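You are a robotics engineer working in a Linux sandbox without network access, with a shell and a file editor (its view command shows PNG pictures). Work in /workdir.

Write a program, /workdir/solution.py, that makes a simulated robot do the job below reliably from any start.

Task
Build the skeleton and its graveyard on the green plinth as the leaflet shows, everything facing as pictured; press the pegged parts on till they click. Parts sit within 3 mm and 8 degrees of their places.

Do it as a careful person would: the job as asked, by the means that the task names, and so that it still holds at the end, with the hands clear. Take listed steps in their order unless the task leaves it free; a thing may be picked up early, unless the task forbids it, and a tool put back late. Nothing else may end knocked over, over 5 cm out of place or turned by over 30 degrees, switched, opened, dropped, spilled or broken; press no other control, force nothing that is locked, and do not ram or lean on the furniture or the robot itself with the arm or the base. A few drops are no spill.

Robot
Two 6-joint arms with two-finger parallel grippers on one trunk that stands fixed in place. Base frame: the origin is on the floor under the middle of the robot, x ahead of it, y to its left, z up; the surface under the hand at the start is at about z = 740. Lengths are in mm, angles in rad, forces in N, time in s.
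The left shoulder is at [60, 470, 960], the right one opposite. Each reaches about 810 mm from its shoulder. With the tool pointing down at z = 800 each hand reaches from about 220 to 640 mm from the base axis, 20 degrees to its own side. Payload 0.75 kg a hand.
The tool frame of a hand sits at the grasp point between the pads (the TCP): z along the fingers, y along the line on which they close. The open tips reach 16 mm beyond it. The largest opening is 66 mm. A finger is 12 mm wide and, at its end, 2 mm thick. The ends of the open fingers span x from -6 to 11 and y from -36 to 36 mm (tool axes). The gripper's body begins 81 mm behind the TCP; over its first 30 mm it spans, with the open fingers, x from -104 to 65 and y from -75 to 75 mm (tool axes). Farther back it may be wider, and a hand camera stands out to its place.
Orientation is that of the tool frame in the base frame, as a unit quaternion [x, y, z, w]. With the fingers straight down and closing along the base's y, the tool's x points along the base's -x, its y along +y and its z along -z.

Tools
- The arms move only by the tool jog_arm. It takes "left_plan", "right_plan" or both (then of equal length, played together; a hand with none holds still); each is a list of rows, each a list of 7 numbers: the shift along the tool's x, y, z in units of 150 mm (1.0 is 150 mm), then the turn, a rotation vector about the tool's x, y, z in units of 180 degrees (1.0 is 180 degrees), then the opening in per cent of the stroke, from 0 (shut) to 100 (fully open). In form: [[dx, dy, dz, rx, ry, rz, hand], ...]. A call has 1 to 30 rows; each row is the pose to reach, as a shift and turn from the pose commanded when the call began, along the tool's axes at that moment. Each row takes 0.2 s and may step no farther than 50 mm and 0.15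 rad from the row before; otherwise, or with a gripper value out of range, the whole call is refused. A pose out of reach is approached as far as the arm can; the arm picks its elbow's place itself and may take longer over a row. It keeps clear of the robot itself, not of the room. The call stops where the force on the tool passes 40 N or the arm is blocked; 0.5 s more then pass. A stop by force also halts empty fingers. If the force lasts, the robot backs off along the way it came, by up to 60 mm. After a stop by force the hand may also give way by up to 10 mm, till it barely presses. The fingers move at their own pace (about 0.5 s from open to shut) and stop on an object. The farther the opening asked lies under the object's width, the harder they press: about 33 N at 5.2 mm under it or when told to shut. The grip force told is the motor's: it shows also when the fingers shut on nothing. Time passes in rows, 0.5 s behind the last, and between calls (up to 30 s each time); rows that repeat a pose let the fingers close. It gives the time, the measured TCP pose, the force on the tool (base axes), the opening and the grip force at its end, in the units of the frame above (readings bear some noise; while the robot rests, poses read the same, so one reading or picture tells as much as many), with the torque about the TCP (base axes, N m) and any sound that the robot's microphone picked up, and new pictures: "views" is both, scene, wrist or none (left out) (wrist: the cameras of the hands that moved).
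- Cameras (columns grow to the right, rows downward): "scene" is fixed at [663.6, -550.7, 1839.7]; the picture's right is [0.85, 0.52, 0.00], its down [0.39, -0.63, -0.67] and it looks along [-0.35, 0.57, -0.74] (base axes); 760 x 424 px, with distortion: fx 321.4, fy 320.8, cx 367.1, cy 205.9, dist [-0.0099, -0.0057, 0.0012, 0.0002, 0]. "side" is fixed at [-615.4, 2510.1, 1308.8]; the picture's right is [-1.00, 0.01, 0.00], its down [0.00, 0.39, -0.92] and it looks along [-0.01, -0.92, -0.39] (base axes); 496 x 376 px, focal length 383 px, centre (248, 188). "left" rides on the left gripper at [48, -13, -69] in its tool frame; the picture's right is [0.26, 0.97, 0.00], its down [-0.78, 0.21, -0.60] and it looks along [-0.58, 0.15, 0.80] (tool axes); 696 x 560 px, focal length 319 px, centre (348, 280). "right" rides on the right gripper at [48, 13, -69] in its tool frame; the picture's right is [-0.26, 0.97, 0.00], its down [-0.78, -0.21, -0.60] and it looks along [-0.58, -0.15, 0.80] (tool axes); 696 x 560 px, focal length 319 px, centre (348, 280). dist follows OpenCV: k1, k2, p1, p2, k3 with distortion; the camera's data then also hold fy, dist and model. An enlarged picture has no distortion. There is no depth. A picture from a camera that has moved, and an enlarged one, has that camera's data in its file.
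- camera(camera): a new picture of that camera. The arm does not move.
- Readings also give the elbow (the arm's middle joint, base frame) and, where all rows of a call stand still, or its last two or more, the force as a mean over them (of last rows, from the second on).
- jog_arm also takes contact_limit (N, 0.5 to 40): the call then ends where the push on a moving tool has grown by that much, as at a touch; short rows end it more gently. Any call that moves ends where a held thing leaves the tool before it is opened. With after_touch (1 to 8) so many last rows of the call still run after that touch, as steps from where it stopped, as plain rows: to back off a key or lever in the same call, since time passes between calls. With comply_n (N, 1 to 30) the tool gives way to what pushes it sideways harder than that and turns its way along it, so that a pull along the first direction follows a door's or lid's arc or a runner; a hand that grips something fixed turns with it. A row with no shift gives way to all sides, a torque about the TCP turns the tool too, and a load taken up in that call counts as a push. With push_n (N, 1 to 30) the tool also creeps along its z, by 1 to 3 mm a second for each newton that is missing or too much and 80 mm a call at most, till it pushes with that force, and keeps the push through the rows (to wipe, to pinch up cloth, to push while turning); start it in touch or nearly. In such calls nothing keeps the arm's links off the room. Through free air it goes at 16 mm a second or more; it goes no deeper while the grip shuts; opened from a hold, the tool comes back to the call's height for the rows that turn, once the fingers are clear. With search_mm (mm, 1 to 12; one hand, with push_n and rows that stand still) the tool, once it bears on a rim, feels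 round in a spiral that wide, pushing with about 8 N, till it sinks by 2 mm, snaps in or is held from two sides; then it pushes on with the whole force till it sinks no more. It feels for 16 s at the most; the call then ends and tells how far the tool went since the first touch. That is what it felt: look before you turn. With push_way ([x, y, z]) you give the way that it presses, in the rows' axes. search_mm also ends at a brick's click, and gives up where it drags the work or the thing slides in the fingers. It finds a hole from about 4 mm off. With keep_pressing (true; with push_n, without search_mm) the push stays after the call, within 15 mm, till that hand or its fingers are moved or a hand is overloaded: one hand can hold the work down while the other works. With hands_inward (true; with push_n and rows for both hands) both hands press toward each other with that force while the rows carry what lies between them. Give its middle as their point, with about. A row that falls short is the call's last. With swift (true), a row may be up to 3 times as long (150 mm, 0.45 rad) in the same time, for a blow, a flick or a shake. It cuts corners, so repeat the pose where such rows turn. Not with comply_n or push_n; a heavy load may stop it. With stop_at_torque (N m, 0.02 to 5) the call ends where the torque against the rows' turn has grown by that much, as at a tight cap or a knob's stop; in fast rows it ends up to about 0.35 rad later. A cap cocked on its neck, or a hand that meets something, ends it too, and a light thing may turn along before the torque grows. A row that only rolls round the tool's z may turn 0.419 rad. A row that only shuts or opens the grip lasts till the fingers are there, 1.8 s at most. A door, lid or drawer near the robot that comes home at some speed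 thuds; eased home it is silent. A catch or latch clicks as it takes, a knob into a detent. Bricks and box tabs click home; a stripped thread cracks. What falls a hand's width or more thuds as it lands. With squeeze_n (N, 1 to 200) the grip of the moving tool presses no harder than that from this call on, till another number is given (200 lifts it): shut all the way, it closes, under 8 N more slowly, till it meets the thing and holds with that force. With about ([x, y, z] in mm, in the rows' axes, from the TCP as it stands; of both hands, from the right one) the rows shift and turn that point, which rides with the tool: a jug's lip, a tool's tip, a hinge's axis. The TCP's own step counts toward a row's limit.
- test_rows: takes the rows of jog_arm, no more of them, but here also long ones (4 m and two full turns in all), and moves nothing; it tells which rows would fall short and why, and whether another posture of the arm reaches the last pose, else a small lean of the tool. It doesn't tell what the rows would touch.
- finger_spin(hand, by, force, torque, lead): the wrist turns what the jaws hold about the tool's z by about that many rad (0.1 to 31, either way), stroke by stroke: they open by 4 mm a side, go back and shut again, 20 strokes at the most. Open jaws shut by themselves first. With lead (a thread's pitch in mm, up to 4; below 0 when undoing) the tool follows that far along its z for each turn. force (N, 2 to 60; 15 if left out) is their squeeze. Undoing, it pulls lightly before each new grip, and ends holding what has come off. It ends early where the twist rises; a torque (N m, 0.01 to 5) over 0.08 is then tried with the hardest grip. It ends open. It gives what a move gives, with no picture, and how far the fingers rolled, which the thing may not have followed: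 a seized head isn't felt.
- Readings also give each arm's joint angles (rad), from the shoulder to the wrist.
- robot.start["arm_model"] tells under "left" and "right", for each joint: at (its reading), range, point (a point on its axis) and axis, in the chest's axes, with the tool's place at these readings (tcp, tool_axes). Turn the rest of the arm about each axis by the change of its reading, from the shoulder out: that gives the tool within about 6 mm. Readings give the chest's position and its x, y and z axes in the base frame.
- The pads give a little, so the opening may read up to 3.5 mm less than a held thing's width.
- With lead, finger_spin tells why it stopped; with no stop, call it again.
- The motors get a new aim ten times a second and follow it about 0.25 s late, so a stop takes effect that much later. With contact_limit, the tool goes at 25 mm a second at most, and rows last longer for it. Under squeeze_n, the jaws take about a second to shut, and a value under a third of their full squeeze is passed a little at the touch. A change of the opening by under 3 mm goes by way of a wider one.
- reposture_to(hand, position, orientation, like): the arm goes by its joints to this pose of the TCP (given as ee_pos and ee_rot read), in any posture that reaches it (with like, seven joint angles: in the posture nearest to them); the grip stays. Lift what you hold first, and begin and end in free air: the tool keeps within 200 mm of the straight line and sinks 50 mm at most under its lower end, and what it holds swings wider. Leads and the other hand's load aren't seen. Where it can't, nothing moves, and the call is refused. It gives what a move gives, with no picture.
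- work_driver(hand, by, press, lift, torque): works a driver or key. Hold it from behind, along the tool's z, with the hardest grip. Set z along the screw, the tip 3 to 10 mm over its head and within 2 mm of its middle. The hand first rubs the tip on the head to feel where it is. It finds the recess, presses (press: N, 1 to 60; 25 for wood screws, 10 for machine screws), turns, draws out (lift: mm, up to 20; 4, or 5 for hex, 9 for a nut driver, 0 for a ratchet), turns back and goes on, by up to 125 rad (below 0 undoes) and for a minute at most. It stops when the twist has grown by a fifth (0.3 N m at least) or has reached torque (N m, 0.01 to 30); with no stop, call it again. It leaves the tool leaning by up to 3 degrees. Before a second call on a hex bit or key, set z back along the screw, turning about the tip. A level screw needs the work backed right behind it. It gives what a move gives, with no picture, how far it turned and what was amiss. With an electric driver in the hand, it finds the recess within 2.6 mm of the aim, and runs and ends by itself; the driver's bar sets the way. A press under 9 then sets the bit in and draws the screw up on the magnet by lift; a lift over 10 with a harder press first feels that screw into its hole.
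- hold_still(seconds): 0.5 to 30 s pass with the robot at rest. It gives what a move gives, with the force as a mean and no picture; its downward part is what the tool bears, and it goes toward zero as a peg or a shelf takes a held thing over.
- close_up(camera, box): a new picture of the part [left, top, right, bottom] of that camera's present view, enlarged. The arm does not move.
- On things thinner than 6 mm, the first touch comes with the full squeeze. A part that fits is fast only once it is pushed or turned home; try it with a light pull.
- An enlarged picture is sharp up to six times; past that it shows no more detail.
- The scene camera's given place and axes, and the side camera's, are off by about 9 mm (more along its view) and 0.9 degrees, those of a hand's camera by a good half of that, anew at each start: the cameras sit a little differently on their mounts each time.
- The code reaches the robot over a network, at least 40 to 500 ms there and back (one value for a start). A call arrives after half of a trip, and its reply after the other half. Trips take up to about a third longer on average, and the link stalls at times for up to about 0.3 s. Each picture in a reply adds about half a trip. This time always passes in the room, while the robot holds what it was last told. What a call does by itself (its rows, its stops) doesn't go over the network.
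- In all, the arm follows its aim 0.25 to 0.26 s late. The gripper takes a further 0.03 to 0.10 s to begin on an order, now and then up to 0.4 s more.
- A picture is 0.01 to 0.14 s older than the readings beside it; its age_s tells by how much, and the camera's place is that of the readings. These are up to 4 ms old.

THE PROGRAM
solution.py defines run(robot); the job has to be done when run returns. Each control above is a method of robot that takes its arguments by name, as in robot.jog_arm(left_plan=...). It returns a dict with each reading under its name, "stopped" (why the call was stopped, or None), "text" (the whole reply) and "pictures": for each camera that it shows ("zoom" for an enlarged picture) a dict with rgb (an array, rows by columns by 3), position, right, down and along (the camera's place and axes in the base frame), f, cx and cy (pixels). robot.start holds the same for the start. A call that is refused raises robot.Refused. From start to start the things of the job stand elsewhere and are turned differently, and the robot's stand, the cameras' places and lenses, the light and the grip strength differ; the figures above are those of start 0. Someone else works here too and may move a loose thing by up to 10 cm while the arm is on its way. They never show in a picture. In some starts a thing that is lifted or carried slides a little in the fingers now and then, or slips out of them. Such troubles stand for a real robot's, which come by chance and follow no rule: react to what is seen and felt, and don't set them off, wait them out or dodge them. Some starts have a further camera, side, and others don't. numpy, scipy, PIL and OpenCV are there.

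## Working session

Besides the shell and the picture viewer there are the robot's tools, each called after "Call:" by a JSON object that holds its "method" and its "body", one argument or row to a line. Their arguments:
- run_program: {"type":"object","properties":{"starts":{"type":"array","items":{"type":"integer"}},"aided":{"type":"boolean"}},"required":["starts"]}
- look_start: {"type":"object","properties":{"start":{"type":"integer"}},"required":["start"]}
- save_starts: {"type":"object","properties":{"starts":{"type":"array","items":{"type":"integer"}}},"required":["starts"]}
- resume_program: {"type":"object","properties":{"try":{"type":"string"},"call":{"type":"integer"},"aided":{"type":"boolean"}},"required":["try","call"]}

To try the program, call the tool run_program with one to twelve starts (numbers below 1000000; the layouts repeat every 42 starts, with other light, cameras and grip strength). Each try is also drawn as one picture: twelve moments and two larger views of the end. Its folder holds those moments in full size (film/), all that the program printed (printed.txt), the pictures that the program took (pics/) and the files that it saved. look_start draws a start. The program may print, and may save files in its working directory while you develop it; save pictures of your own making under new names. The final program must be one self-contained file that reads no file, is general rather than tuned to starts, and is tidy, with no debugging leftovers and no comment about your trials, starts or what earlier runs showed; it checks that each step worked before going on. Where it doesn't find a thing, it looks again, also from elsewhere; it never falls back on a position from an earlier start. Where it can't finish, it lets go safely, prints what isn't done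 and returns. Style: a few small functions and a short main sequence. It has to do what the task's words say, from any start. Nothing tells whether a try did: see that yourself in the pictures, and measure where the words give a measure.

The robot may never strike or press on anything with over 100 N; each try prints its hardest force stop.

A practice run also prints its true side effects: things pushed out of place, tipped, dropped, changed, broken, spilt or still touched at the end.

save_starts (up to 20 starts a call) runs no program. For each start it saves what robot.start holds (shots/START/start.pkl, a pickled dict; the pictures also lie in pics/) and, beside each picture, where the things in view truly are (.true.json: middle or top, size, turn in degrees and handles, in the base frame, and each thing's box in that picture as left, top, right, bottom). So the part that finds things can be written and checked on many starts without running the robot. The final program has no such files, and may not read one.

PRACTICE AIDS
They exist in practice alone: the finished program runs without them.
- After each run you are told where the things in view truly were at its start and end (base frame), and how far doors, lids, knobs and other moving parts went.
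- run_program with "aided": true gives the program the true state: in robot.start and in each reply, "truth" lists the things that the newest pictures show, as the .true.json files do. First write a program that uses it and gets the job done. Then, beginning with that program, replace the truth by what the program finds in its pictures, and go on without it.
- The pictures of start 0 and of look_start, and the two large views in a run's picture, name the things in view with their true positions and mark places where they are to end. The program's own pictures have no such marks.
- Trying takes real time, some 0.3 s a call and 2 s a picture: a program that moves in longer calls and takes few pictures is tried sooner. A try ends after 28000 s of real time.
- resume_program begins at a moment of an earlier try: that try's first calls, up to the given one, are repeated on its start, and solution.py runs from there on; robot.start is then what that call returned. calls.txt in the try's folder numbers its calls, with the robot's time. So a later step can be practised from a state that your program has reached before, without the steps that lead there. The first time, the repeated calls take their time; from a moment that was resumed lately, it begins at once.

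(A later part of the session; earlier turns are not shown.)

```bash
cd /workdir; sed -n 860,1270p solution.py
```

```text
        if self.unsure:
            self.follow(self.line(self.tool, self.above(self.tool, TABLE + 120), 20), free=False)
            self.settle()
        path = self.way(T)
        if not path:
            raise Trouble('there is no free way for the arm')
        self.follow(path)

    def grip(self, opening):
        self.opening = opening
        self.play([self.command] * 3)

    def listen(self):
        """Takes in what has been heard since the last move."""
        self.play([self.command])

    @property
    def sight(self):
        """The camera's present view, without a picture."""
        view = copy(self.blank)
        view.camera = self.calibration.camera(self.side, self.q, self.nominal)
        return view

    def look(self, box=None):
        if box is None:
            picture = self.robot.camera(camera=self.side)['pictures'][self.side]
        else:
            picture = self.robot.close_up(camera=self.side, box=[int(b) for b in box])['pictures']['zoom']
        return self.view(picture)

    def view(self, picture):
        q = joints(self.side, camera_pose(picture) @ inv(self.nominal))
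        view = View(picture, self.calibration.camera(self.side, q, self.nominal))
        view.q = q
        view.free[view.mask(finger_solids(self.width), inv(self.calibration.mount(self.side) @ self.nominal), 4)] = 0
        return view


# ---------------------------------------------------------------- learning the arms' errors

FREE = (15, 15, 15, 0.1, 0.1, 0.1)


def measure_mount(arm, pictures):
    """Finds how the camera sits on the hand from the outline of the fingers, which alone stay dark in all the pictures."""
    blades = Shape(finger_solids(arm.width)[:2], step=1)
    blades.sharp[:] = False
    blades.sides[blades.points[:, 2] < -24] = 0
    view = View(dict(pictures[0], rgb=np.max([picture['rgb'] for picture in pictures], axis=0)), arm.nominal)
    fit = search(view, blades, [np.eye(4)], 26, (6, 6, 6, 0.008, 0.008, 0.008), axes=(X, Y, Z), keep=20, blur=7)[0]
    if fit.score < 0.7:
        raise Trouble(f'the {arm.side} camera does not make out the fingers')
    noise = inv(fit.information + np.eye(6) * 1e-6) + np.diag([0.1] * 3 + [0.001] * 3) ** 2
    arm.calibration.update(lambda x: twist(arm.calibration.mount(arm.side, x) @ fit.T), noise, gate=np.inf)


def learn_from_plinth(arm, view, fit):
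    """Corrects the calibration by one sighting of the plinth; tells whether that agrees with the earlier ones."""
    seen, cal = inv(view.camera) @ fit.T, arm.calibration
    lever = np.eye(6)
    lever[:3, 3:] = np.cross(np.eye(3), inv(seen)[:3, 3])
    noise = inv(fit.information + np.eye(6) * 1e-6) + lever @ np.diag([0.6] * 3 + [0.002] * 3) ** 2 @ lever.T
    return cal.update(lambda x: twist(inv(cal.camera(arm.side, view.q, arm.nominal, x) @ seen) @ cal.plinth(x)), noise)


def tool_looking_at(arm, target, distance, way, roll, row=-0.45):
    """A tool pose whose camera sees the target above the fingers, along that way."""
    ray = unit(apply(arm.nominal, [0, row, 1]) - arm.nominal[:3, 3])
    R = swing(-Z, way) @ pose(turn=Z * roll) @ DOWN @ swing(ray, Z)
    return pose(target - R[:3, :3] @ (ray * distance + arm.nominal[:3, 3])) @ R


def slanted(azimuth, slope):
    return np.array([np.cos(azimuth) * np.sin(slope), np.sin(azimuth) * np.sin(slope), -np.cos(slope)])


def aloft(T, floor):
    """Whether all of the hand is above the floor, before the leaflet and off the robot's deck."""
    x, _, z = apply(T, hand_points(OPEN)).T
    return z.min() > floor and (x - 0.55 * (z - TABLE)).max() < 555 and T[0, 3] > 215 and x.min() > 120


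def viewpoints(arm, target, distances, slopes, floor):
    """All tried tool poses within reach that look at the target and stay above the floor."""
    away = np.arctan2(*(target - SHOULDER[arm.side])[1::-1])
    poses = [tool_looking_at(arm, target, d, slanted(away + a, s), away + r) for d in distances for s in rad(slopes)
             for a in rad(np.arange(0, 360, 30)) for r in rad(np.arange(-120, 121, 40))]
    return [T for T in poses if slack(arm.side, T) > 0.15 and aloft(T, floor)]


def frame(view, points, margin):
    """A box of the picture that holds the points."""
    pixels, size = view.pixel(points), np.array(view.free.shape[::-1])
    half = min(1, max(1 / 6, ((np.ptp(pixels, axis=0) + 2 * margin) / size).max())) * size / 2
    middle = np.clip((pixels.min(0) + pixels.max(0)) / 2, half, size - half)
    return np.r_[middle - half, middle + half]


def close_look(arm, points, margin):
    return arm.look(frame(arm.sight, points, margin))


def gauge(arm, guesses, radius, view):
    """Learns from the plinth as it shows in the view; tells whether it was found."""
    guesses = [pose(s * (T[:3, 3] - view.camera[:3, 3])) @ T for T in guesses for s in (0, -0.06, 0.06, -0.12, 0.12)]
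    fit = search(view, PLINTH, guesses, radius, FREE, keep=12, blur=6)[0]
    if fit.score > 0.6 and not arm.calibration.P[40:].any():
        arm.calibration.expect_plinth(fit.T)
    return fit.score > 0.6 and learn_from_plinth(arm, view, fit)


def calibrate(arm, around):
    """Learns the arm's errors from looking at the plinth in postures that differ as much as they can."""
    cal, been, good = arm.calibration, [], 0
    poses = viewpoints(arm, np.r_[around, TABLE + 20], (250, 330, 430), (10, 25, 40, 55), 870)
    postures = np.array([joints(arm.side, T) for T in poses])
    while good < 7 and len(been) < 14:
        if good:
            merit = norm((postures[:, None] - been) * [3, 2, 1.5, 1.5, 1.5, 0.5], axis=2).min(1)
        else:
            merit = np.array([T[2, 3] / 100 - 4 * T[2, 2] for T in poses]) - abs(postures[:, 5])
        arm.travel(poses.pop(merit.argmax()))
        been, postures = been + [arm.q], np.delete(postures, merit.argmax(), axis=0)
        if good:
            guesses = [cal.plinth() @ pose(turn=Z * a) for a in rad([-4, 0, 4])]
            good += gauge(arm, guesses, 30, close_look(arm, apply(cal.plinth(), PLINTH.corners), 30))
        else:
            view = arm.look()
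            good += gauge(arm, Part('plinth').turned(flat(*(green_patch(view)[1] or around), TABLE)), 45, view)
    if good < 6:
        raise Trouble(f'the {arm.side} camera does not make out the plinth')


# ---------------------------------------------------------------- choosing arm, grasp and place

ACROSS, ALONG, ROUND = (0, 180), (90, 270), range(0, 360, 15)


def pinch(point, ways, width, cost=0, slope=0):
    """Poses of the pads round a point of a part, for each way to close (0: along y), with the width there and a cost."""
    return [(pose(point, Y * rad(slope)) @ pose(turn=Z * rad(way)) @ DOWN, width, cost) for way in ways]


GRIPS = dict(
    plinth=pinch((0, 19, 40), ACROSS, 46),
    fence=pinch((0, 0, 24), ACROSS, 6),
    cross=pinch((0, 0, 45), ACROSS, 8),
    gravestone=pinch((0, 0, 38), ACROSS, 8),
    candle=pinch((0, 0, 24), ROUND, 12),
    pumpkin=pinch((0, 0, 14), ROUND[::3], 33),
    raven=pinch((-1, 0, 17), ACROSS, 15),
    pelvis=pinch((0, 0, 13), ACROSS, 18) + pinch((0, 0, 17), ALONG, 52, 2),
    leg=pinch((1, 0, 10.3), ACROSS, 8),
    arm=pinch((1, 0, 10.3), ACROSS, 8),
    backbone=pinch((0, 0, 22), ROUND, 20),
    ribcage=pinch((0, 0, 29), ACROSS, 33) + pinch((0, 0, 52), ACROSS + ALONG, 8, 4),
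    skull=pinch((0, 0, 39), ALONG, 39),
    hat=pinch((0, 0, 18), ROUND, 26))
SPARE_GRIPS = dict(  # for parts that have fallen over or stand in a tight place
    fence=pinch((0, 0, 2.5), ALONG, 48, 3) + pinch((0, 0, -5.5), ALONG, 23.4, 2) + pinch((0, 0, 2.5), ACROSS, 6, 2),
    cross=pinch((0, 0, 19), ALONG, 10.7, 2) + pinch((0, 0, 19), ACROSS, 8, 2),
    gravestone=pinch((0, 0, 12), ALONG, 38, 2) + pinch((0, 0, 12), ACROSS, 8, 2),
    candle=pinch((0, 0, 0), ROUND, 12, 2),
    pumpkin=pinch((0, 0, 10), ROUND[1::3], 33, 3) + pinch((0, 0, 10), ROUND[2::3], 33, 3),
    raven=pinch((-6.9, 0, 28.9), (0, 25, 50, 130, 155, 180, 205, 230, 310, 335), 11, 4) + pinch((0, 0, 3), ROUND, 16, 3),
    pelvis=pinch((0, 0, 7), ACROSS, 18, 2) + [grip for x in (18.4, -18.4) for grip in
                                              pinch((x, 0, 21), ACROSS, 9.5, 4) + pinch((x, 0, 25), (50, 130, 230, 310), 11, 6)],
    leg=pinch((38.6, 0, -15), ACROSS + ALONG, 7.3, 2, -7) + pinch((21, 0, 7.6), ACROSS + ALONG, 8, 2, 84),
    arm=pinch((15, 0, -16), ACROSS + ALONG, 7, 2, -6) + pinch((31, 0, -25), ACROSS + ALONG, 6.3, 2, 72),
    backbone=pinch((0, 0, 3.6), ROUND, 20, 2),
    ribcage=pinch((0, 0, 20), ALONG, 45.6, 2) + pinch((0, 0, 5), ROUND, 19, 3),
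    skull=[grip for slope in (18, -18, 50, -50) for grip in pinch((0, 0, 40.5), ALONG, 39, 1, slope)]
    + pinch((0, 0, 40), (70, 110, 250, 290), 40, 3) + pinch((0, 0, 40), ACROSS, 49, 5) + pinch((0, 0, 66.5), ROUND[::2], 9.2, 5),
    hat=pinch((0, 0, 1.2), ROUND, 37.6, 3))
TOPS = dict(plinth=(13, TOMB), tray=(12,), rack=(40,))  # the heights at which the large things can bear a fallen part
DECK = Thing(Shape([box(400, 1400, -100, 100)], step=500), flat(-32, 0, TABLE))
NEIGHBOURS = Shape([box(600, 600, 0, 85)], step=500)  # room kept for what stands beside the mat
LEAFLETS = Shape([np.r_[rim(500, width, -100, (195 + back, 0)), rim(225, width, 400, (332 + back, 0))]  # and for what leans behind it
                  for width, back in ((640, 8), (2000, 46))], step=500)

Grasp = namedtuple('Grasp', 'T width opening cost')  # T is the tool's pose in the part's frame
Hold = namedtuple('Hold', 'cost arm grasp T')  # an arm that can hold a part at the pose T


def tilted(grips, tilts):
    return [Grasp(P @ pose(turn=Y * tilt) @ pose(-PAD), width, min(OPEN, width + 13), cost)
            for P, width, cost in grips for tilt in rad(tilts)]


def seat_grasps(part):
    """The grasps with which the part can be put in its seat."""
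    return tilted(GRIPS[part.name], range(-45, 46, 5))


def table_grasps(part):
    """The grasps from whichever side of the part is up, no deeper than what it rests on lets the fingers go."""
    floor, found = part.corners[:, 2].min(), []
    for grip in GRIPS[part.name] + SPARE_GRIPS.get(part.name, []):
        shut = hand(np.eye(4), grip[1] + 3)
        for grasp in tilted([grip], range(0, 360, 5)):
            T = part.T @ grasp.T
            lift = max(0, floor + 1.5 - apply(T, finger_points(grasp.opening))[:, 2].min()) if T[2, 2] < -0.65 else np.inf
            if lift < 8:
                T = inv(part.T) @ pose(lift * (Z - T[2, 1] * T[:3, 1]) / (1 - T[2, 1] ** 2)) @ T
                if gap(apply(inv(T), part.shape.some), [shut], 2) > 0:
                    found.append(grasp._replace(T=T, cost=grasp.cost + lift / 2))
    return found


def strain(arm, T):
    """A cost that grows as the hand leans, and toward the limits of the arm's reach."""
    left = slack(arm.side, T) if T[2, 2] < -0.45 else 0
    return np.inf if left < 0.02 else 12 * max(0, 0.3 - left) + 80 * max(0, 0.08 - left) + 3.6 * np.arccos(min(1, -T[2, 2]))


def approach(T, opening):
    """Points on the fingers as they come in to the tool pose T, and on the body of the hand there."""
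    return np.concatenate([apply(T @ pose(-Z * back), finger_points(opening)) for back in (0, 20, 45)]), apply(T, BODY_POINTS)


def room(points, things):
    """How far the points stay from the things and the table."""
    return min(points[:, 2].min() - TABLE, gap(points, things, 12))


def elbow_room(T, things):
    """How far the things stay from the body of the hand at the tool pose T, and on its way there."""
    return gap(np.concatenate([apply(thing.T, thing.shape.some) for thing in things]), [Thing(WAKE, T)])


class Table:
    """The things on the table, and the two arms that work there."""

    def __init__(self, robot):
        self.calibration, self.views, self.mat, self.leaflets, self.neighbours = Calibration(), [], None, [], []
        self.arms, self.things = [Arm(robot, side, self) for side in SHOULDER], []
        self.lost, self.ferried, self.tried, self.shunned, self.setbacks = [], [], [], [], 0

    def lay_out(self, mat):
        low, high = self.mat = mat
        self.leaflets = [Thing(LEAFLETS, flat(high[0], (low[1] + high[1]) / 2, TABLE))]
        self.neighbours = [Thing(NEIGHBOURS, flat(low[0] + 300, y, TABLE)) for y in (low[1] - 355, high[1] + 360)]

    def named(self, name):
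        return [thing for thing in self.things if thing.name == name]

    def others(self, *parts):
        return [thing for thing in self.things if thing not in parts]

    def borne_by(self, part):
        """The part and all that sits on it."""
        return [thing for thing in self.things if part in thing.stack]

    def floor(self, points, part):
        """The height of what the part would lie on under each of the points."""
        heights = np.full(len(points), TABLE)
        for thing in self.others(part):
            for top in TOPS.get(thing.name, ()):
                under = points * [1, 1, 0] + Z * (TABLE + top - 3)
                heights[thing.shape.distance(apply(inv(thing.T), under)) < -2.5] = TABLE + top
        return heights

    def crowding(self, arm, T, opening, things):
        """A cost that grows as the hand, on its way to T, comes near to anything."""
        fingers, body = approach(T, opening)
        least = min(room(fingers, things), room(body, things) - 5, elbow_room(T, things) - 4,
                    gap(apply(forward(arm.side, arm.aim(T) + SAG), hand_points(opening)) + Z * 22, [DECK]) - 12)
        risk = (5 - gap(body, self.neighbours + self.leaflets, 5)) / 3 + (5 - gap(fingers, self.leaflets, 5)) / 6
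        return np.inf if least < 1 else max(0, 7 - least) ** 2 / 8 + risk + 4 * sum(apart(T, old, 100) < 25 for old in self.shunned)

    def plan(self, part, grasps, goals, limit):
        """The cheapest arm, grasp and goal for taking the part to one of the goals (pose, cost); None if there is none."""
        self.park(*self.arms)
        things, queue, numbers, refused = self.others(*self.borne_by(part)), [], count(), 0
        for arm, grasp in product(self.arms, grasps):
            heappush(queue, (grasp.cost + strain(arm, part.T @ grasp.T), next(numbers), 0, arm, grasp, None))
        while queue and queue[0][0] < limit and refused < 25:
            cost, _, stage, arm, grasp, goal = heappop(queue)
            if stage == 0:
                cost += self.crowding(arm, part.T @ grasp.T, grasp.opening, things)
                later = [(cost + more + strain(arm, T @ grasp.T), T) for T, more in goals if cost + more < limit]
            elif stage == 1:
                later = [(cost + self.crowding(arm, goal @ grasp.T, min(OPEN, grasp.width + 8), things), goal)]
            elif arm.way(part.T @ grasp.T, margin=5) and arm.way(goal @ grasp.T, margin=5):
                return arm, grasp, goal
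            else:
                later, refused = [], refused + 1
            for cost, goal in later:
                heappush(queue, (cost, next(numbers), stage + 1, arm, grasp, goal))

    def holds(self, part, grasps, poses):
        """All ways to hold the part at one of the poses."""
        for arm, grasp, T in product(self.arms, grasps, poses):
            cost = grasp.cost + strain(arm, T @ grasp.T)
            cost += self.crowding(arm, T @ grasp.T, grasp.opening, self.others(part)) if cost < np.inf else 0
            if cost < np.inf:
                yield Hold(cost, arm, grasp, T)

    def meeting(self, part, giver, taker):
        """A pose of the part in the air at which both holds are easy, each hand on its own side; None if there is none."""
        a, b = giver.grasp.T[:3, 2], taker.grasp.T[:3, 2]
        side, up, level = unit(b - a) * giver.arm.outward, -unit(a + b), np.eye(4)
        level[:3, :3] = np.cross(side, up), side, up
        ranked, things = [], [*self.others(part), *self.leaflets, *self.neighbours, DECK]
        for x, y, z, yaw, pitch in product((350, 440), (0, 160, -160), (150, 210, 290), rad([0, 30, -30]), rad([0, -25, -50])):
            T = flat(x, y, TABLE + z, yaw) @ pose(turn=Y * pitch) @ level @ pose(-part.shape.middle)
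            tools = [(giver.arm, T @ giver.grasp.T), (taker.arm, T @ taker.grasp.T), (taker.arm, T @ taker.grasp.T @ pose(-Z * 65))]
            ranked.append((min(0.4, *[slack(arm.side, tool) for arm, tool in tools]) - z / 2000, T, tools))
        for merit, T, tools in sorted(ranked, key=FIRST, reverse=True)[:40]:
            points = np.concatenate([apply(tool, hand_points(OPEN)) for _, tool in tools])
            if merit > 0.02 and room(points - Z * 25, things) > 11 and gap(points, things) > 25:
                return T

    def plan_handover(self, part, givers, goals):
        """One of the givers' holds, one of the other hand that takes the part to a goal, and where the two meet; or None."""
        takers, pairs = list(self.holds(part, seat_grasps(part), goals)), []
        for giver in givers:
            facing = [(giver.grasp.T[:3, 2] @ taker.grasp.T[:3, 2], taker) for taker in takers if taker.arm is not giver.arm]
            costs = [(giver.cost + taker.cost + 8 * cosine, giver, taker) for cosine, taker in facing if -0.8 < cosine < -0.15]
            pairs += sorted(costs, key=FIRST)[:10]
        for _, giver, taker in sorted(pairs, key=FIRST):
            fingers, body = approach(taker.grasp.T, taker.grasp.opening)
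            giving = [hand(giver.grasp.T, giver.grasp.opening)]
            T = self.meeting(part, giver, taker) if gap(fingers, giving) > 4 and gap(body, giving) > 20 else None
            if T is not None and all(hold.arm.way(P @ hold.grasp.T, margin=5) for hold in (giver, taker) for P in (hold.T, T)):
                return giver, taker, T

    def spots(self, part, attitude, reserved=(), near=None):
        """Goals in that attitude on free places of the mat, with a cost for being cramped, hard to reach or far away."""
        (low, high), laid = self.mat, part.shape.laid(attitude, Z * TABLE)
        radius = norm(apply(laid, part.shape.corners)[:, :2], axis=1).max()
        places = np.mgrid[low[0] + radius:high[0] - radius:12, low[1] + radius:high[1] - radius:12].reshape(2, -1).T
        free = np.min([thing.shape.distance(apply(inv(thing.T), np.c_[places, np.full(len(places), TABLE + z)]))
                       for thing in [*self.others(part), *reserved] for z in (8, 30)], axis=0) - radius
        reach = cdist(places, [shoulder[:2] for shoulder in SHOULDER.values()]).min(1)
        cost = ((40 - free).clip(0) + (reach - 560).clip(0) + (275 - places[:, 0]).clip(0)) / 8
        cost, goals = np.where(free < 10, np.inf, cost + norm(places - (near or part.T[:2, 3]), axis=1) / 150), []
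        while len(goals) < 100 and cost.min() < np.inf:
            best = places[cost.argmin()]
            goals += [(flat(*best, 0, yaw) @ laid, cost.min()) for yaw in rad(np.arange(0, 360, 45))]
            cost[norm(places - best, axis=1) < 40] = np.inf
        return goals

    def free_goal(self, arm):
        """The best free place for what the arm holds, in the attitude in which it was picked up."""
        def cost(spot):
            T = spot[0] @ inv(arm.held.place)
            return spot[1] + strain(arm, T) + self.crowding(arm, T, arm.grasp.opening, self.others(arm.held))
        return min([(arm.origin, 5), *self.spots(arm.held, arm.origin)], key=cost)[0]

    def park(self, *arms):
        """Takes the hands aside, first one that has a free way."""
        away = [arm for arm in arms if norm(arm.tool[:3, 3] - arm.home[:3, 3]) > 50]
        for arm in sorted(away, key=lambda arm: len(away) > 1 and not arm.way(arm.home)):
            arm.travel(arm.home)


# ---------------------------------------------------------------- finding things

# how far a pose may be from its guess
STANDING, SEATED, TUMBLED = (4, 4, 2, 0.015, 0.015, 0.1), (3, 3, 3, 0.02, 0.02, 0.04), (4, 4, 4, 0.1, 0.1, 0.1)
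BLACK = ('fence', 'raven', 'hat')


def channels(view):
    return np.moveaxis(cv2.GaussianBlur(view.image, (0, 0), 1.5), 2, 0)


def green_patch(view):
    """The area and the middle of the largest green patch on the table that could be the plinth."""
    r, g, b = channels(view)
    labels = cv2.connectedComponents(np.uint8((g > 1.02 * r) & (g > 1.12 * b) & (g > 0.3) & (view.free > 0)))[1]
    patches = [(0, None)]
    for k in np.argsort(-np.bincount(labels.ravel())[1:])[:4] + 1:
        hull = cv2.convexHull(view.ground(np.argwhere(labels == k)[::5, ::-1], TABLE + 13)[:, :2].astype('f'))
        (x, y), sides, _ = cv2.minAreaRect(hull)
        if max(sides) < 260 and min(sides) > 70 and x < 680:
            patches.append((cv2.contourArea(hull), (x, y)))
    return max(patches, key=FIRST)


def blue_mat(views):
    """The least and the greatest x and y of the mat."""
    points = []
    for view in views:
        r, g, b = channels(view)
        blue = np.uint8((b > 1.08 * r) & (g > 1.05 * r) & (b > 0.3) & (view.free > 0))
        ground = view.ground(np.argwhere(cv2.morphologyEx(blue, cv2.MORPH_OPEN, np.ones((7, 7))))[::7, ::-1], TABLE)
        points.append(ground[norm(ground - view.camera[:3, 3], axis=1) < 600, :2])
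    cells, hits = np.unique(np.concatenate(points) // 5, axis=0, return_counts=True)
    if (hits > 2).sum() < 1000:
        raise Trouble('the mat is not to be seen')
    return np.percentile(cells[hits > 2] * 5 + 2.5, [0.5, 99.5], axis=0)


def lookouts(arm, roll):
    """Tool poses from which the arm's camera sees its half of the table."""
    poses = []
    for x, y in ((250, 370), (250, 100), (470, 100), (470, 370)):
        target = np.array([x, y * arm.outward, TABLE])
        away = np.arctan2(*(target - SHOULDER[arm.side])[1::-1])
        tries = (tool_looking_at(arm, target, 400, slanted(away, slope), roll, -0.5) for slope in rad([0, 10, 20, 30]))
        poses += [T for T in tries if slack(arm.side, T) > 0.15][:1]
    return poses


def tour(table, near, roll=0.0):
    """Takes the hands from lookout to lookout, the nearest first, and gives each arm with its view."""
    stops = [(arm, T) for arm in table.arms for T in lookouts(arm, roll)]
    for arm, T in stops if near is None else sorted(stops, key=lambda stop: norm(stop[1][:2, 3] - near)):
        table.park(arm.other)
```

```bash
cd /workdir; sed -n 1270,1640p solution.py
```

```text
        table.park(arm.other)
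        arm.opening = 0 if arm.held else OPEN
        arm.travel(T)
        yield arm, arm.look()


def unchanged(table, view):
    """The pixels that look as they did at the start from about the same place."""
    old, near = min(table.views, key=lambda old: norm(old.camera[:3, 3] - view.camera[:3, 3])), np.ones((7, 7))
    source = old.pixel(view.ground(np.indices(view.free.shape)[::-1].reshape(2, -1).T, TABLE + 10)).reshape(*view.free.shape, 2)
    before = old.at(old.image, source)
    change = np.maximum(view.image - cv2.dilate(before, near), cv2.erode(before, near) - view.image).max(2)
    return cv2.erode(np.uint8(change < 0.04) * old.at(old.free, source), near) > 0


def traced(view, things, width):
    """The pixels near the edges of the things."""
    mask = np.zeros_like(view.free)
    for thing in things:
        for u, v in outline(view, thing.shape, thing.T, [other for other in things if other is not thing])[1].clip(-99, 9999):
            cv2.circle(mask, (round(u), round(v)), width, 1, -1)
    return mask > 0


def sights(table, view, known, seen):
    """Places on and near the mat, other than those seen, where something shows outside the known pixels; the most striking first."""
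    dx, dy = (cv2.Sobel(view.image, -1, i, 1 - i, scale=1 / 8) for i in (1, 0))
    weight = cv2.erode(view.free, np.ones((5, 5))) * ~known / ((dx * dx + dy * dy).sum(2) + 0.03 ** 2)
    xx, xy, yy = (cv2.GaussianBlur(weight * products.sum(2), (0, 0), 9) for products in (dx * dx, dx * dy, dy * dy))
    corners = (xx + yy) / 2 - np.hypot((xx - yy) / 2, xy)
    peaks = np.argwhere((corners == cv2.dilate(corners, np.ones((21, 21)))) & (corners > 0.07))
    places = view.ground(peaks[np.argsort(-corners[tuple(peaks.T)]), ::-1], TABLE + 18)
    inside = ((places[:, :2] > table.mat[0] - [50, 130]) & (places[:, :2] < table.mat[1] + [90, 130])).all(1)
    printed = (places[:, 0] > table.mat[1, 0] + 35) & (abs(places[:, 1] - table.mat[:, 1].mean()) < 215)
    for place in places[inside & ~printed & (unit(view.camera[:3, 3] - places)[:, 2] > 0.8)]:
        if all(norm(place - other) > 18 for other in seen):
            seen.append(place)
            yield place


def has_colour(view, part, T):
    """Whether the colour that shows where the part is taken to be could be its own."""
    pixels = view.image[view.covered([Thing(part.shape, T)]) & (view.free > 0)]
    r, g, b = np.median(pixels, axis=0) if len(pixels) else (0, 0, 1)
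    if part.name in BLACK:
        return r < 0.72 and b < 1.15 * r
    return r > 0.5 and b < 1.08 * r and g < 1.04 * r and (r > 1.2 * g and r > 1.6 * b) == (part.name == 'pumpkin')


def recognise(table, view, part, guesses, radius, by_colour=False):
    """The best fit of the part near any of the guessed poses, facing any way."""
    others, spread = table.others(part), STANDING if all(map(upright, guesses)) else TUMBLED
    fits = search(view, part.shape, guesses, radius, spread, others, keep=6 + len(guesses) // 80)
    fits = [fit for fit in fits if not by_colour or has_colour(view, part, fit.T)] or [Fit(guesses[0])]
    if fits[0].score > 0.4 and part.name not in ALIKE:
        fits = [refine(view, part.shape, fits[0].T @ pose(turn=Z * a), spread, others, (4, 3, 3)) for a in rad(np.arange(0, 360, 45))]
    return max(fits, key=lambda fit: fit.evidence)


def track(view, shape, T, radius, spread, others, axes=(X, Y)):
    """The best fit right at the pose T, where the shape is thought to be, or within the radius."""
    guesses = [T @ pose(turn=Z * a) for a in rad([-4, 0, 4])]
    fits = [search(view, shape, guesses, reach, spread, others, axes, keep)[0] for reach, keep in ((radius, 5), (3, 1))]
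    return max(fits, key=lambda fit: fit.evidence)


def lowered(view, T, drop):
    """T moved along the line of sight, where a picture tells least, so that it sinks by about so much."""
    ray = 0.025 * (T[:3, 3] - view.camera[:3, 3])
    return pose(-drop * ray * ray[2] / (1 + ray[2] ** 2)) @ T


def rested(table, view, thing, T):
    """The pose T, as found in the view, with the thing at rest on what lies under it."""
    def height(T):
        points = apply(T, shape.corners)
        return (points[:, 2] - table.floor(points, thing)).min()

    shape = thing.shape
    for down in shape.undersides[shape.undersides @ -T[2, :3] > 0.99][:1]:
        T = T @ pose(shape.middle) @ swing(down, -T[2, :3]) @ pose(-shape.middle)
    T = lowered(view, T, height(T))
    return raised(T, -height(T))


def find_standing(table, parts):
    """Finds the parts that stand about, from enlarged pictures of whatever is not known."""
    best = {part: Fit(None) for part in parts}
    for roll, enough in ((0, 0.58), (0.8, 0.5), (-0.8, 0.45)):
        seen = []
        for arm, view in tour(table, None, roll):
            for place in sights(table, view, view.covered(table.things, 4), seen):
                if gap(place[None], [part for part in parts if part not in best]) > 15:
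                    zoom, T = close_look(arm, place + box(120, 120, 0, 0), 0), flat(*place[:2], TABLE)
                    fits = {part: recognise(table, zoom, part, part.turned(T), 32, by_colour=True) for part in best}
                    part = max(fits, key=lambda part: fits[part].evidence)
                    if fits[part].length > 2.5 * part.shape.radius:
                        best[part] = max(best[part], fits[part], key=lambda fit: fit.evidence)
                for part in [part for part in best if best[part].score > enough]:
                    part.put(level(best.pop(part).T))
                    table.things.append(part)
                if not best:
                    return
    raise Missing(*best)


def fallen_poses(table, view, part, place):
    """The poses in which a lost part may show at that place."""
    spot = view.ground(view.pixel(place), table.floor(place[None], part)[0] + 8)[0] - Z * 8
    resting = [T for rest in part.rests() for T in part.turned(part.shape.laid(rest, spot))]
    return resting + [base.T @ seat for seat, base in part.seats]


def find_again(table, part):
    """Finds a part that has been dropped, knocked or moved: in a seat, or at rest in any attitude."""
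    table.things, near, best, seen_in = table.others(part), part.middle, Fit(None), None
    large = [thing for thing in table.things if thing.name in TOPS]
    haunts = [part] + [Thing(part.shape, base.T @ seat) for seat, base in part.seats]
    for roll in (0, 0.8, -0.8):
        for arm, view in tour(table, near[:2], roll):
            known = unchanged(table, view) | traced(view, large, 5) | view.covered(table.others(*large), 4)
            for place in islice(sights(table, view, known & ~view.covered(haunts, 8), []), 7):
                zoom = close_look(arm, place + box(140, 140, 0, 0), 0)
                zoom.free[traced(zoom, table.things, round(4 * zoom.f / view.f))] = 0
                fit = recognise(table, zoom, part, fallen_poses(table, zoom, part, place), 36, by_colour=True)
                if fit.length > 3 * part.shape.radius and fit.evidence > best.evidence:
                    best, seen_in = fit, zoom
                if best.score > 0.7:
                    break
            if best.score > 0.58:
                break
        if best.score < 0.55 and 'plinth' in [thing.name for thing in part.stack]:
            return table.things.append(part)
        if best.score > 0.46:
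            seats = [(seat, base) for seat, base in part.seats if any(apart(T, best.T, 40) < 9 for T in part.alike(base.T @ seat))]
            part.put(*seats[-1] if seats else [rested(table, seen_in, part, best.T)])
            return table.things.append(part)
    raise Missing(part)


def find_large(table, base, views):
    """Finds the plinth, the tray or the rack, with all that sits on it, in the first view that shows it well."""
    shape, best = joined(table.borne_by(base), base.T), Fit(None)
    for view in views:
        middle = view.ground(view.centre - [0, 0.4 * view.f], TABLE)[0]
        fit = search(view, shape, base.turned(pose(middle)), 200, (6, 6, 4, 0.02, 0.02, 0.1), keep=6, blur=4)[0]
        best = max(best, fit, key=lambda fit: (fit.score > 0.5, fit.evidence))
        if best.score > 0.66 and best.length > 6 * shape.radius:
            break
    if best.score < 0.5:
        raise Lost(base)
    base.put(level(best.T))


def survey(table):
    """Learns the arms' errors and where all the parts are."""
    table.calibration.forget()
    shots = [(arm, view.picture) for arm, view in tour(table, None)]
    for arm in table.arms:
        measure_mount(arm, [picture for eye, picture in shots if eye is arm])
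    around = max((green_patch(arm.view(picture)) for arm, picture in shots), key=FIRST)[1]
    if not around:
        raise Trouble('not found: plinth')
    for arm in table.arms[::-1]:
        table.park(arm.other)
        calibrate(arm, around)
    table.views = [arm.view(picture) for arm, picture in shots]
    table.lay_out(blue_mat(table.views))
    table.things = [Part('plinth', table.calibration.plinth())]
    for name, members in PACKED.items():
        holder = Part(name, np.eye(4))
        table.things += [holder] + [Part(member, place, holder) for member, place in members]
        find_large(table, holder, chain(table.views, (view for _, view in tour(table, None, 0.8))))
    find_standing(table, [Part(name) for name in PEGGED])
    return True


# ---------------------------------------------------------------- taking and setting down

def locate(table, arm, thing):
    """Measures where a thing that rests on the table is, with all that it bears."""
    borne = table.borne_by(thing)
    view = close_look(arm, np.concatenate([part.corners for part in borne]), 60)
    if thing.name in TOPS:
        fit = track(view, joined(borne, thing.T), thing.T, 25, STANDING, table.others(*borne))
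    else:
        fit = recognise(table, view, thing, thing.turned(thing.T), 25)
    if fit.score < 0.45 or fit.length < 2 * thing.shape.radius:
        raise Lost(thing)
    thing.put(rested(table, view, thing, fit.T))


def locate_held(arm, part):
    """Measures where the part that the other hand holds is."""
    giver, view = arm.other, close_look(arm, part.corners, 40)
    swung = [giver.tool @ pose(PAD, Y * angle) @ pose(-PAD) @ part.place for angle in rad(np.arange(-24, 25, 8))]
    fit = search(view, part.shape, swung, 15, TUMBLED, [hand(giver.tool, giver.width + 3)], view.across, keep=10)[0]
    if fit.score < 0.35:
        raise Lost(part)
    part.put(inv(giver.tool) @ fit.T, giver)


def sighted(table, arm, part, T):
    """The part's pose as the hand's camera sees it, near T."""
    things = [*table.others(part), hand(arm.other.tool, arm.other.width + 3)]
    things = [Thing(other.shape, T @ inv(part.T) @ other.T) for other in things]
    view = close_look(arm, apply(T, part.shape.corners), 18)
    fit = search(view, part.shape, [T], 4, STANDING if upright(T) else (4, 4, 4, 0.03, 0.03, 0.03), things)[0]
    if fit.score < 0.33:
        raise Lost(part)
    return lowered(view, fit.T, (apply(fit.T, part.shape.middle) - part.middle)[2])


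def pinched(H, grasp):
    """The part's pose H in the hand, once the pads have centred and squared it."""
    off = twist(pose(-PAD) @ H @ grasp.T @ pose(PAD)) * [1, 0, 1, 0, 1, 0]
    return nudged(pose(PAD), off) @ pose(-PAD) @ inv(grasp.T)


def take(table, part, arm, grasp, goal=None):
    """Grips the part and lifts it a little, or takes it over from the other hand; the goal is a seat that the grasp suits."""
    arm.opening, arm.grasp, arm.goal, planned = grasp.opening, grasp, goal, part.T @ grasp.T
    offered = part.base is arm.other
    arm.travel(planned @ pose(-Z * ((110 if part.name == 'plinth' else 65) + 15 * (table.setbacks % 3))))
    if offered:
        locate_held(arm, part)
    else:
        locate(table, arm, part.stack[-1])
    moved = twist(inv(planned) @ part.T @ grasp.T)
    if norm(moved[:3]) > 18 or norm(moved[3:]) > rad(12):
        raise Trouble(f'the {part.name} stands otherwise than was thought')
    T = sighted(table, arm, part, part.T)
    arm.move(T @ grasp.T @ pose(-Z * 24), 2)
    T = sighted(table, arm, part, T)
    low = not (offered or upright(T))
    table.shunned.append(planned)
    arm.move(raised(T, -1.5 * low) @ grasp.T, 1, pace=10, free=not low)
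    H = pinched(inv(arm.tool) @ T, grasp)
    arm.grip(0)
    if abs(arm.width - grasp.width + 1.5) > 3.5:
        raise Lost(part)
    table.shunned.pop()
    arm.held, arm.origin = part, T
    part.put(H, arm)
    if offered:
        let_go(arm.other)
    else:
        arm.move(raised(arm.tool, 8 if part.name == 'plinth' else 18), pace=4, free=False)


def let_go(arm):
    arm.held = None
    arm.grip(min(OPEN, arm.grasp.width + 8))
    arm.move(arm.tool @ pose(-Z * 45), pace=10, free=False)


def low_way(table, arm, goal):
    """Joint readings that carry the held part over the goal, as low as the things on the way allow."""
    part, start = arm.held, level(arm.held.T)
    turn, shift = twist(inv(start) @ goal)[5], goal[:3, 3] - start[:3, 3]
    for height, angle, lag in product((8, 35, 60, 85), (turn, turn - 2 * np.pi * np.sign(turn)), (1, 0.5, 2)):
        shares = eased(max(norm(shift) / 10, abs(angle) / 0.07, 1))
        poses = [pose(shift * s + Z * height) @ start @ pose(turn=Z * angle * s ** lag) @ inv(part.place) for s in [0, *shares]]
        path = arm.line(arm.tool, poses[0], 8) + [arm.aim(T) for T in poses]
        if (min(slack(arm.side, T) for T in poses) > 0.04 and abs(np.diff(path, axis=0)).max() < 0.5
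                and gap(np.concatenate([apply(T, arm.points) for T in poses]), table.others(part)) > 10 and arm.allows(path)):
            return path


def set_down(table, arm, goal):
    """Puts the held part down on the table at the goal."""
    part = arm.held
    path = low_way(table, arm, goal) if part.name == 'plinth' else None
    if path:
        arm.follow(path, free=False)
    else:
        arm.travel(raised(goal, 14) @ inv(part.place))
    arm.move(raised(goal, 7) @ inv(part.place), 1.5, pace=8)
    arm.move(raised(goal, -2.5) @ inv(part.place), pace=2, free=False)
    part.put(goal)
    let_go(arm)


def free_goals(table, part, reserved=()):
    """Goals on the mat, off the part's place: upright and best facing forward if it can stand, and as it lies if it has fallen."""
    facing = [T[:3, 0] for T in part.alike(flat(0, 0, 0, FORWARD))]
    goals = [(T, cost + 1 - max(facing @ T[:3, 0])) for T, cost in table.spots(part, np.eye(4), reserved) if part.name in PEGGED]
    goals += [(T, cost + 5) for T, cost in table.spots(part, part.T, reserved) if not upright(T)]
    return [(T, cost) for T, cost in goals if apart(part.T, T, 50) > 30]


def ferry(table, part, goals, limit=np.inf):
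    """Takes a part to one of the goals on the table; tells whether a hand could."""
    plan = table.plan(part, table_grasps(part), goals, limit) if goals else None
    if plan:
        arm, grasp, goal = plan
        take(table, part, arm, grasp)
        set_down(table, arm, goal)
    return bool(plan)


def make_room(table, part):
    """Takes one of the loose parts away from round a part that no hand can get at."""
    zone = Thing(Shape([drum(170, 170, 0, 80)], step=50), level(part.T))
    loose = [thing for thing in table.others(part) if thing.name in PEGGED and not thing.base and gap(thing.middle[None], [zone]) < 0]
    loose.sort(key=lambda thing: norm(thing.middle - part.middle))
    if not any(ferry(table, thing, free_goals(table, thing, [zone])) for thing in loose):
        raise Trouble(f'no hand can get at the {part.name}')


def hand_over(table, part, seats):
    """Picks a fallen part up and passes it to the other hand, which stands it up or keeps it for its seat; tells whether it could."""
    stands = part.name in PEGGED
    goals = [T for y in (200, -200) for T, _ in table.spots(part, np.eye(4), near=(330, y))[:8:2]] if stands else seats[:2]
    table.park(*table.arms)
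    if part.base in table.arms:
        givers = [Hold(0, part.base, part.base.grasp._replace(T=inv(part.place)), part.T)]
    else:
        givers = table.holds(part, table_grasps(part), [part.T])
    plan = table.plan_handover(part, givers, goals)
    if not plan:
        return False
    giver, taker, meeting = plan
    if not giver.arm.held:
        take(table, part, giver.arm, giver.grasp)
    giver.arm.travel(meeting @ inv(part.place))
    take(table, part, taker.arm, taker.grasp, None if stands else taker.T)
    taker.arm.origin = taker.T
    table.park(giver.arm)
    if stands:
        set_down(table, taker.arm, taker.T)
    return True


# ---------------------------------------------------------------- fitting a part to its seat

def watching_pose(table, watcher, worker, seat, entry):
    """A pose from which the free arm's camera sees the seat well, from another side than the working hand's."""
    things, joint = table.others(worker.held), apply(seat, Z * entry)
    low = seat @ pose(Z * entry) @ inv(worker.held.place) if worker.held else worker.tool
    blocks, busy = [*things, DECK, hand(low, worker.width + 4)], worker.body(raised(low, -entry)) + worker.body(raised(low, 35))
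    marks = apply(seat, np.r_[box(16, 16, 2, entry + 2), rim(16, 16, entry + 12)])
    own, ranked = unit(joint - (low @ worker.nominal)[:3, 3]), []
    for distance, slope, azimuth in product((210, 270, 340, 420), rad([45, 60, 72]), rad(np.arange(0, 360, 15))):
        way = slanted(azimuth, slope)
        eye = joint - way * distance
        if norm(eye - SHOULDER[watcher.side]) < 720 and way[1] * watcher.outward < 0.1 and gap(eye[None], [DECK], 40) > 39:
            hidden = np.any([t.shape.hides(apply(inv(t.T), marks), apply(inv(t.T), eye)) for t in blocks], axis=0)
            hidden = hidden.mean() + DECK.shape.hides(apply(inv(DECK.T), marks - Z * 45), apply(inv(DECK.T), eye)).mean() / 3
            tried = sum(way @ other > 0.93 for other in table.tried)
            ranked.append((distance / 200 + 4 * hidden + 3 * (own @ way) ** 2 - slope + 2 * tried, distance, way, azimuth))
    for _, distance, way, azimuth in sorted(ranked, key=FIRST):
        poses = [tool_looking_at(watcher, joint, distance, way, azimuth + roll) for roll in rad(np.arange(0, 360, 30))]
        for T in sorted(poses, key=lambda T: abs(joints(watcher.side, T)[[3, 5]]).sum()):
            points = apply(T, hand_points(OPEN))
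            if (slack(watcher.side, T) > 0.12 and room(points - Z * 18, things) > 11 and gap(points, things) > 25
                    and elbow_room(T, things) > 20 and room(points, [DECK, *table.neighbours, *table.leaflets]) > 11
                    and gap(watcher.limb(T), busy, 41) > 40 and watcher.way(T, 12)):
                table.tried.append(way)
                return T
    raise Trouble('no hand can watch the seat')


class Fitting:
    """A held part near its seat, as the cameras of both hands see it."""

    def __init__(self, table, arm, base, seat):
        self.table, self.arm, self.watcher, self.part = table, arm, arm.other, arm.held
        self.base, self.seat, self.entry, self.pegged = base, seat, ENTRY[arm.held.name], arm.held.name in PEGGED
        self.built = table.borne_by(base.stack[-1])
        self.bases, self.model, self.inside = {arm: base.T}, joined(self.built, base.T), False
```

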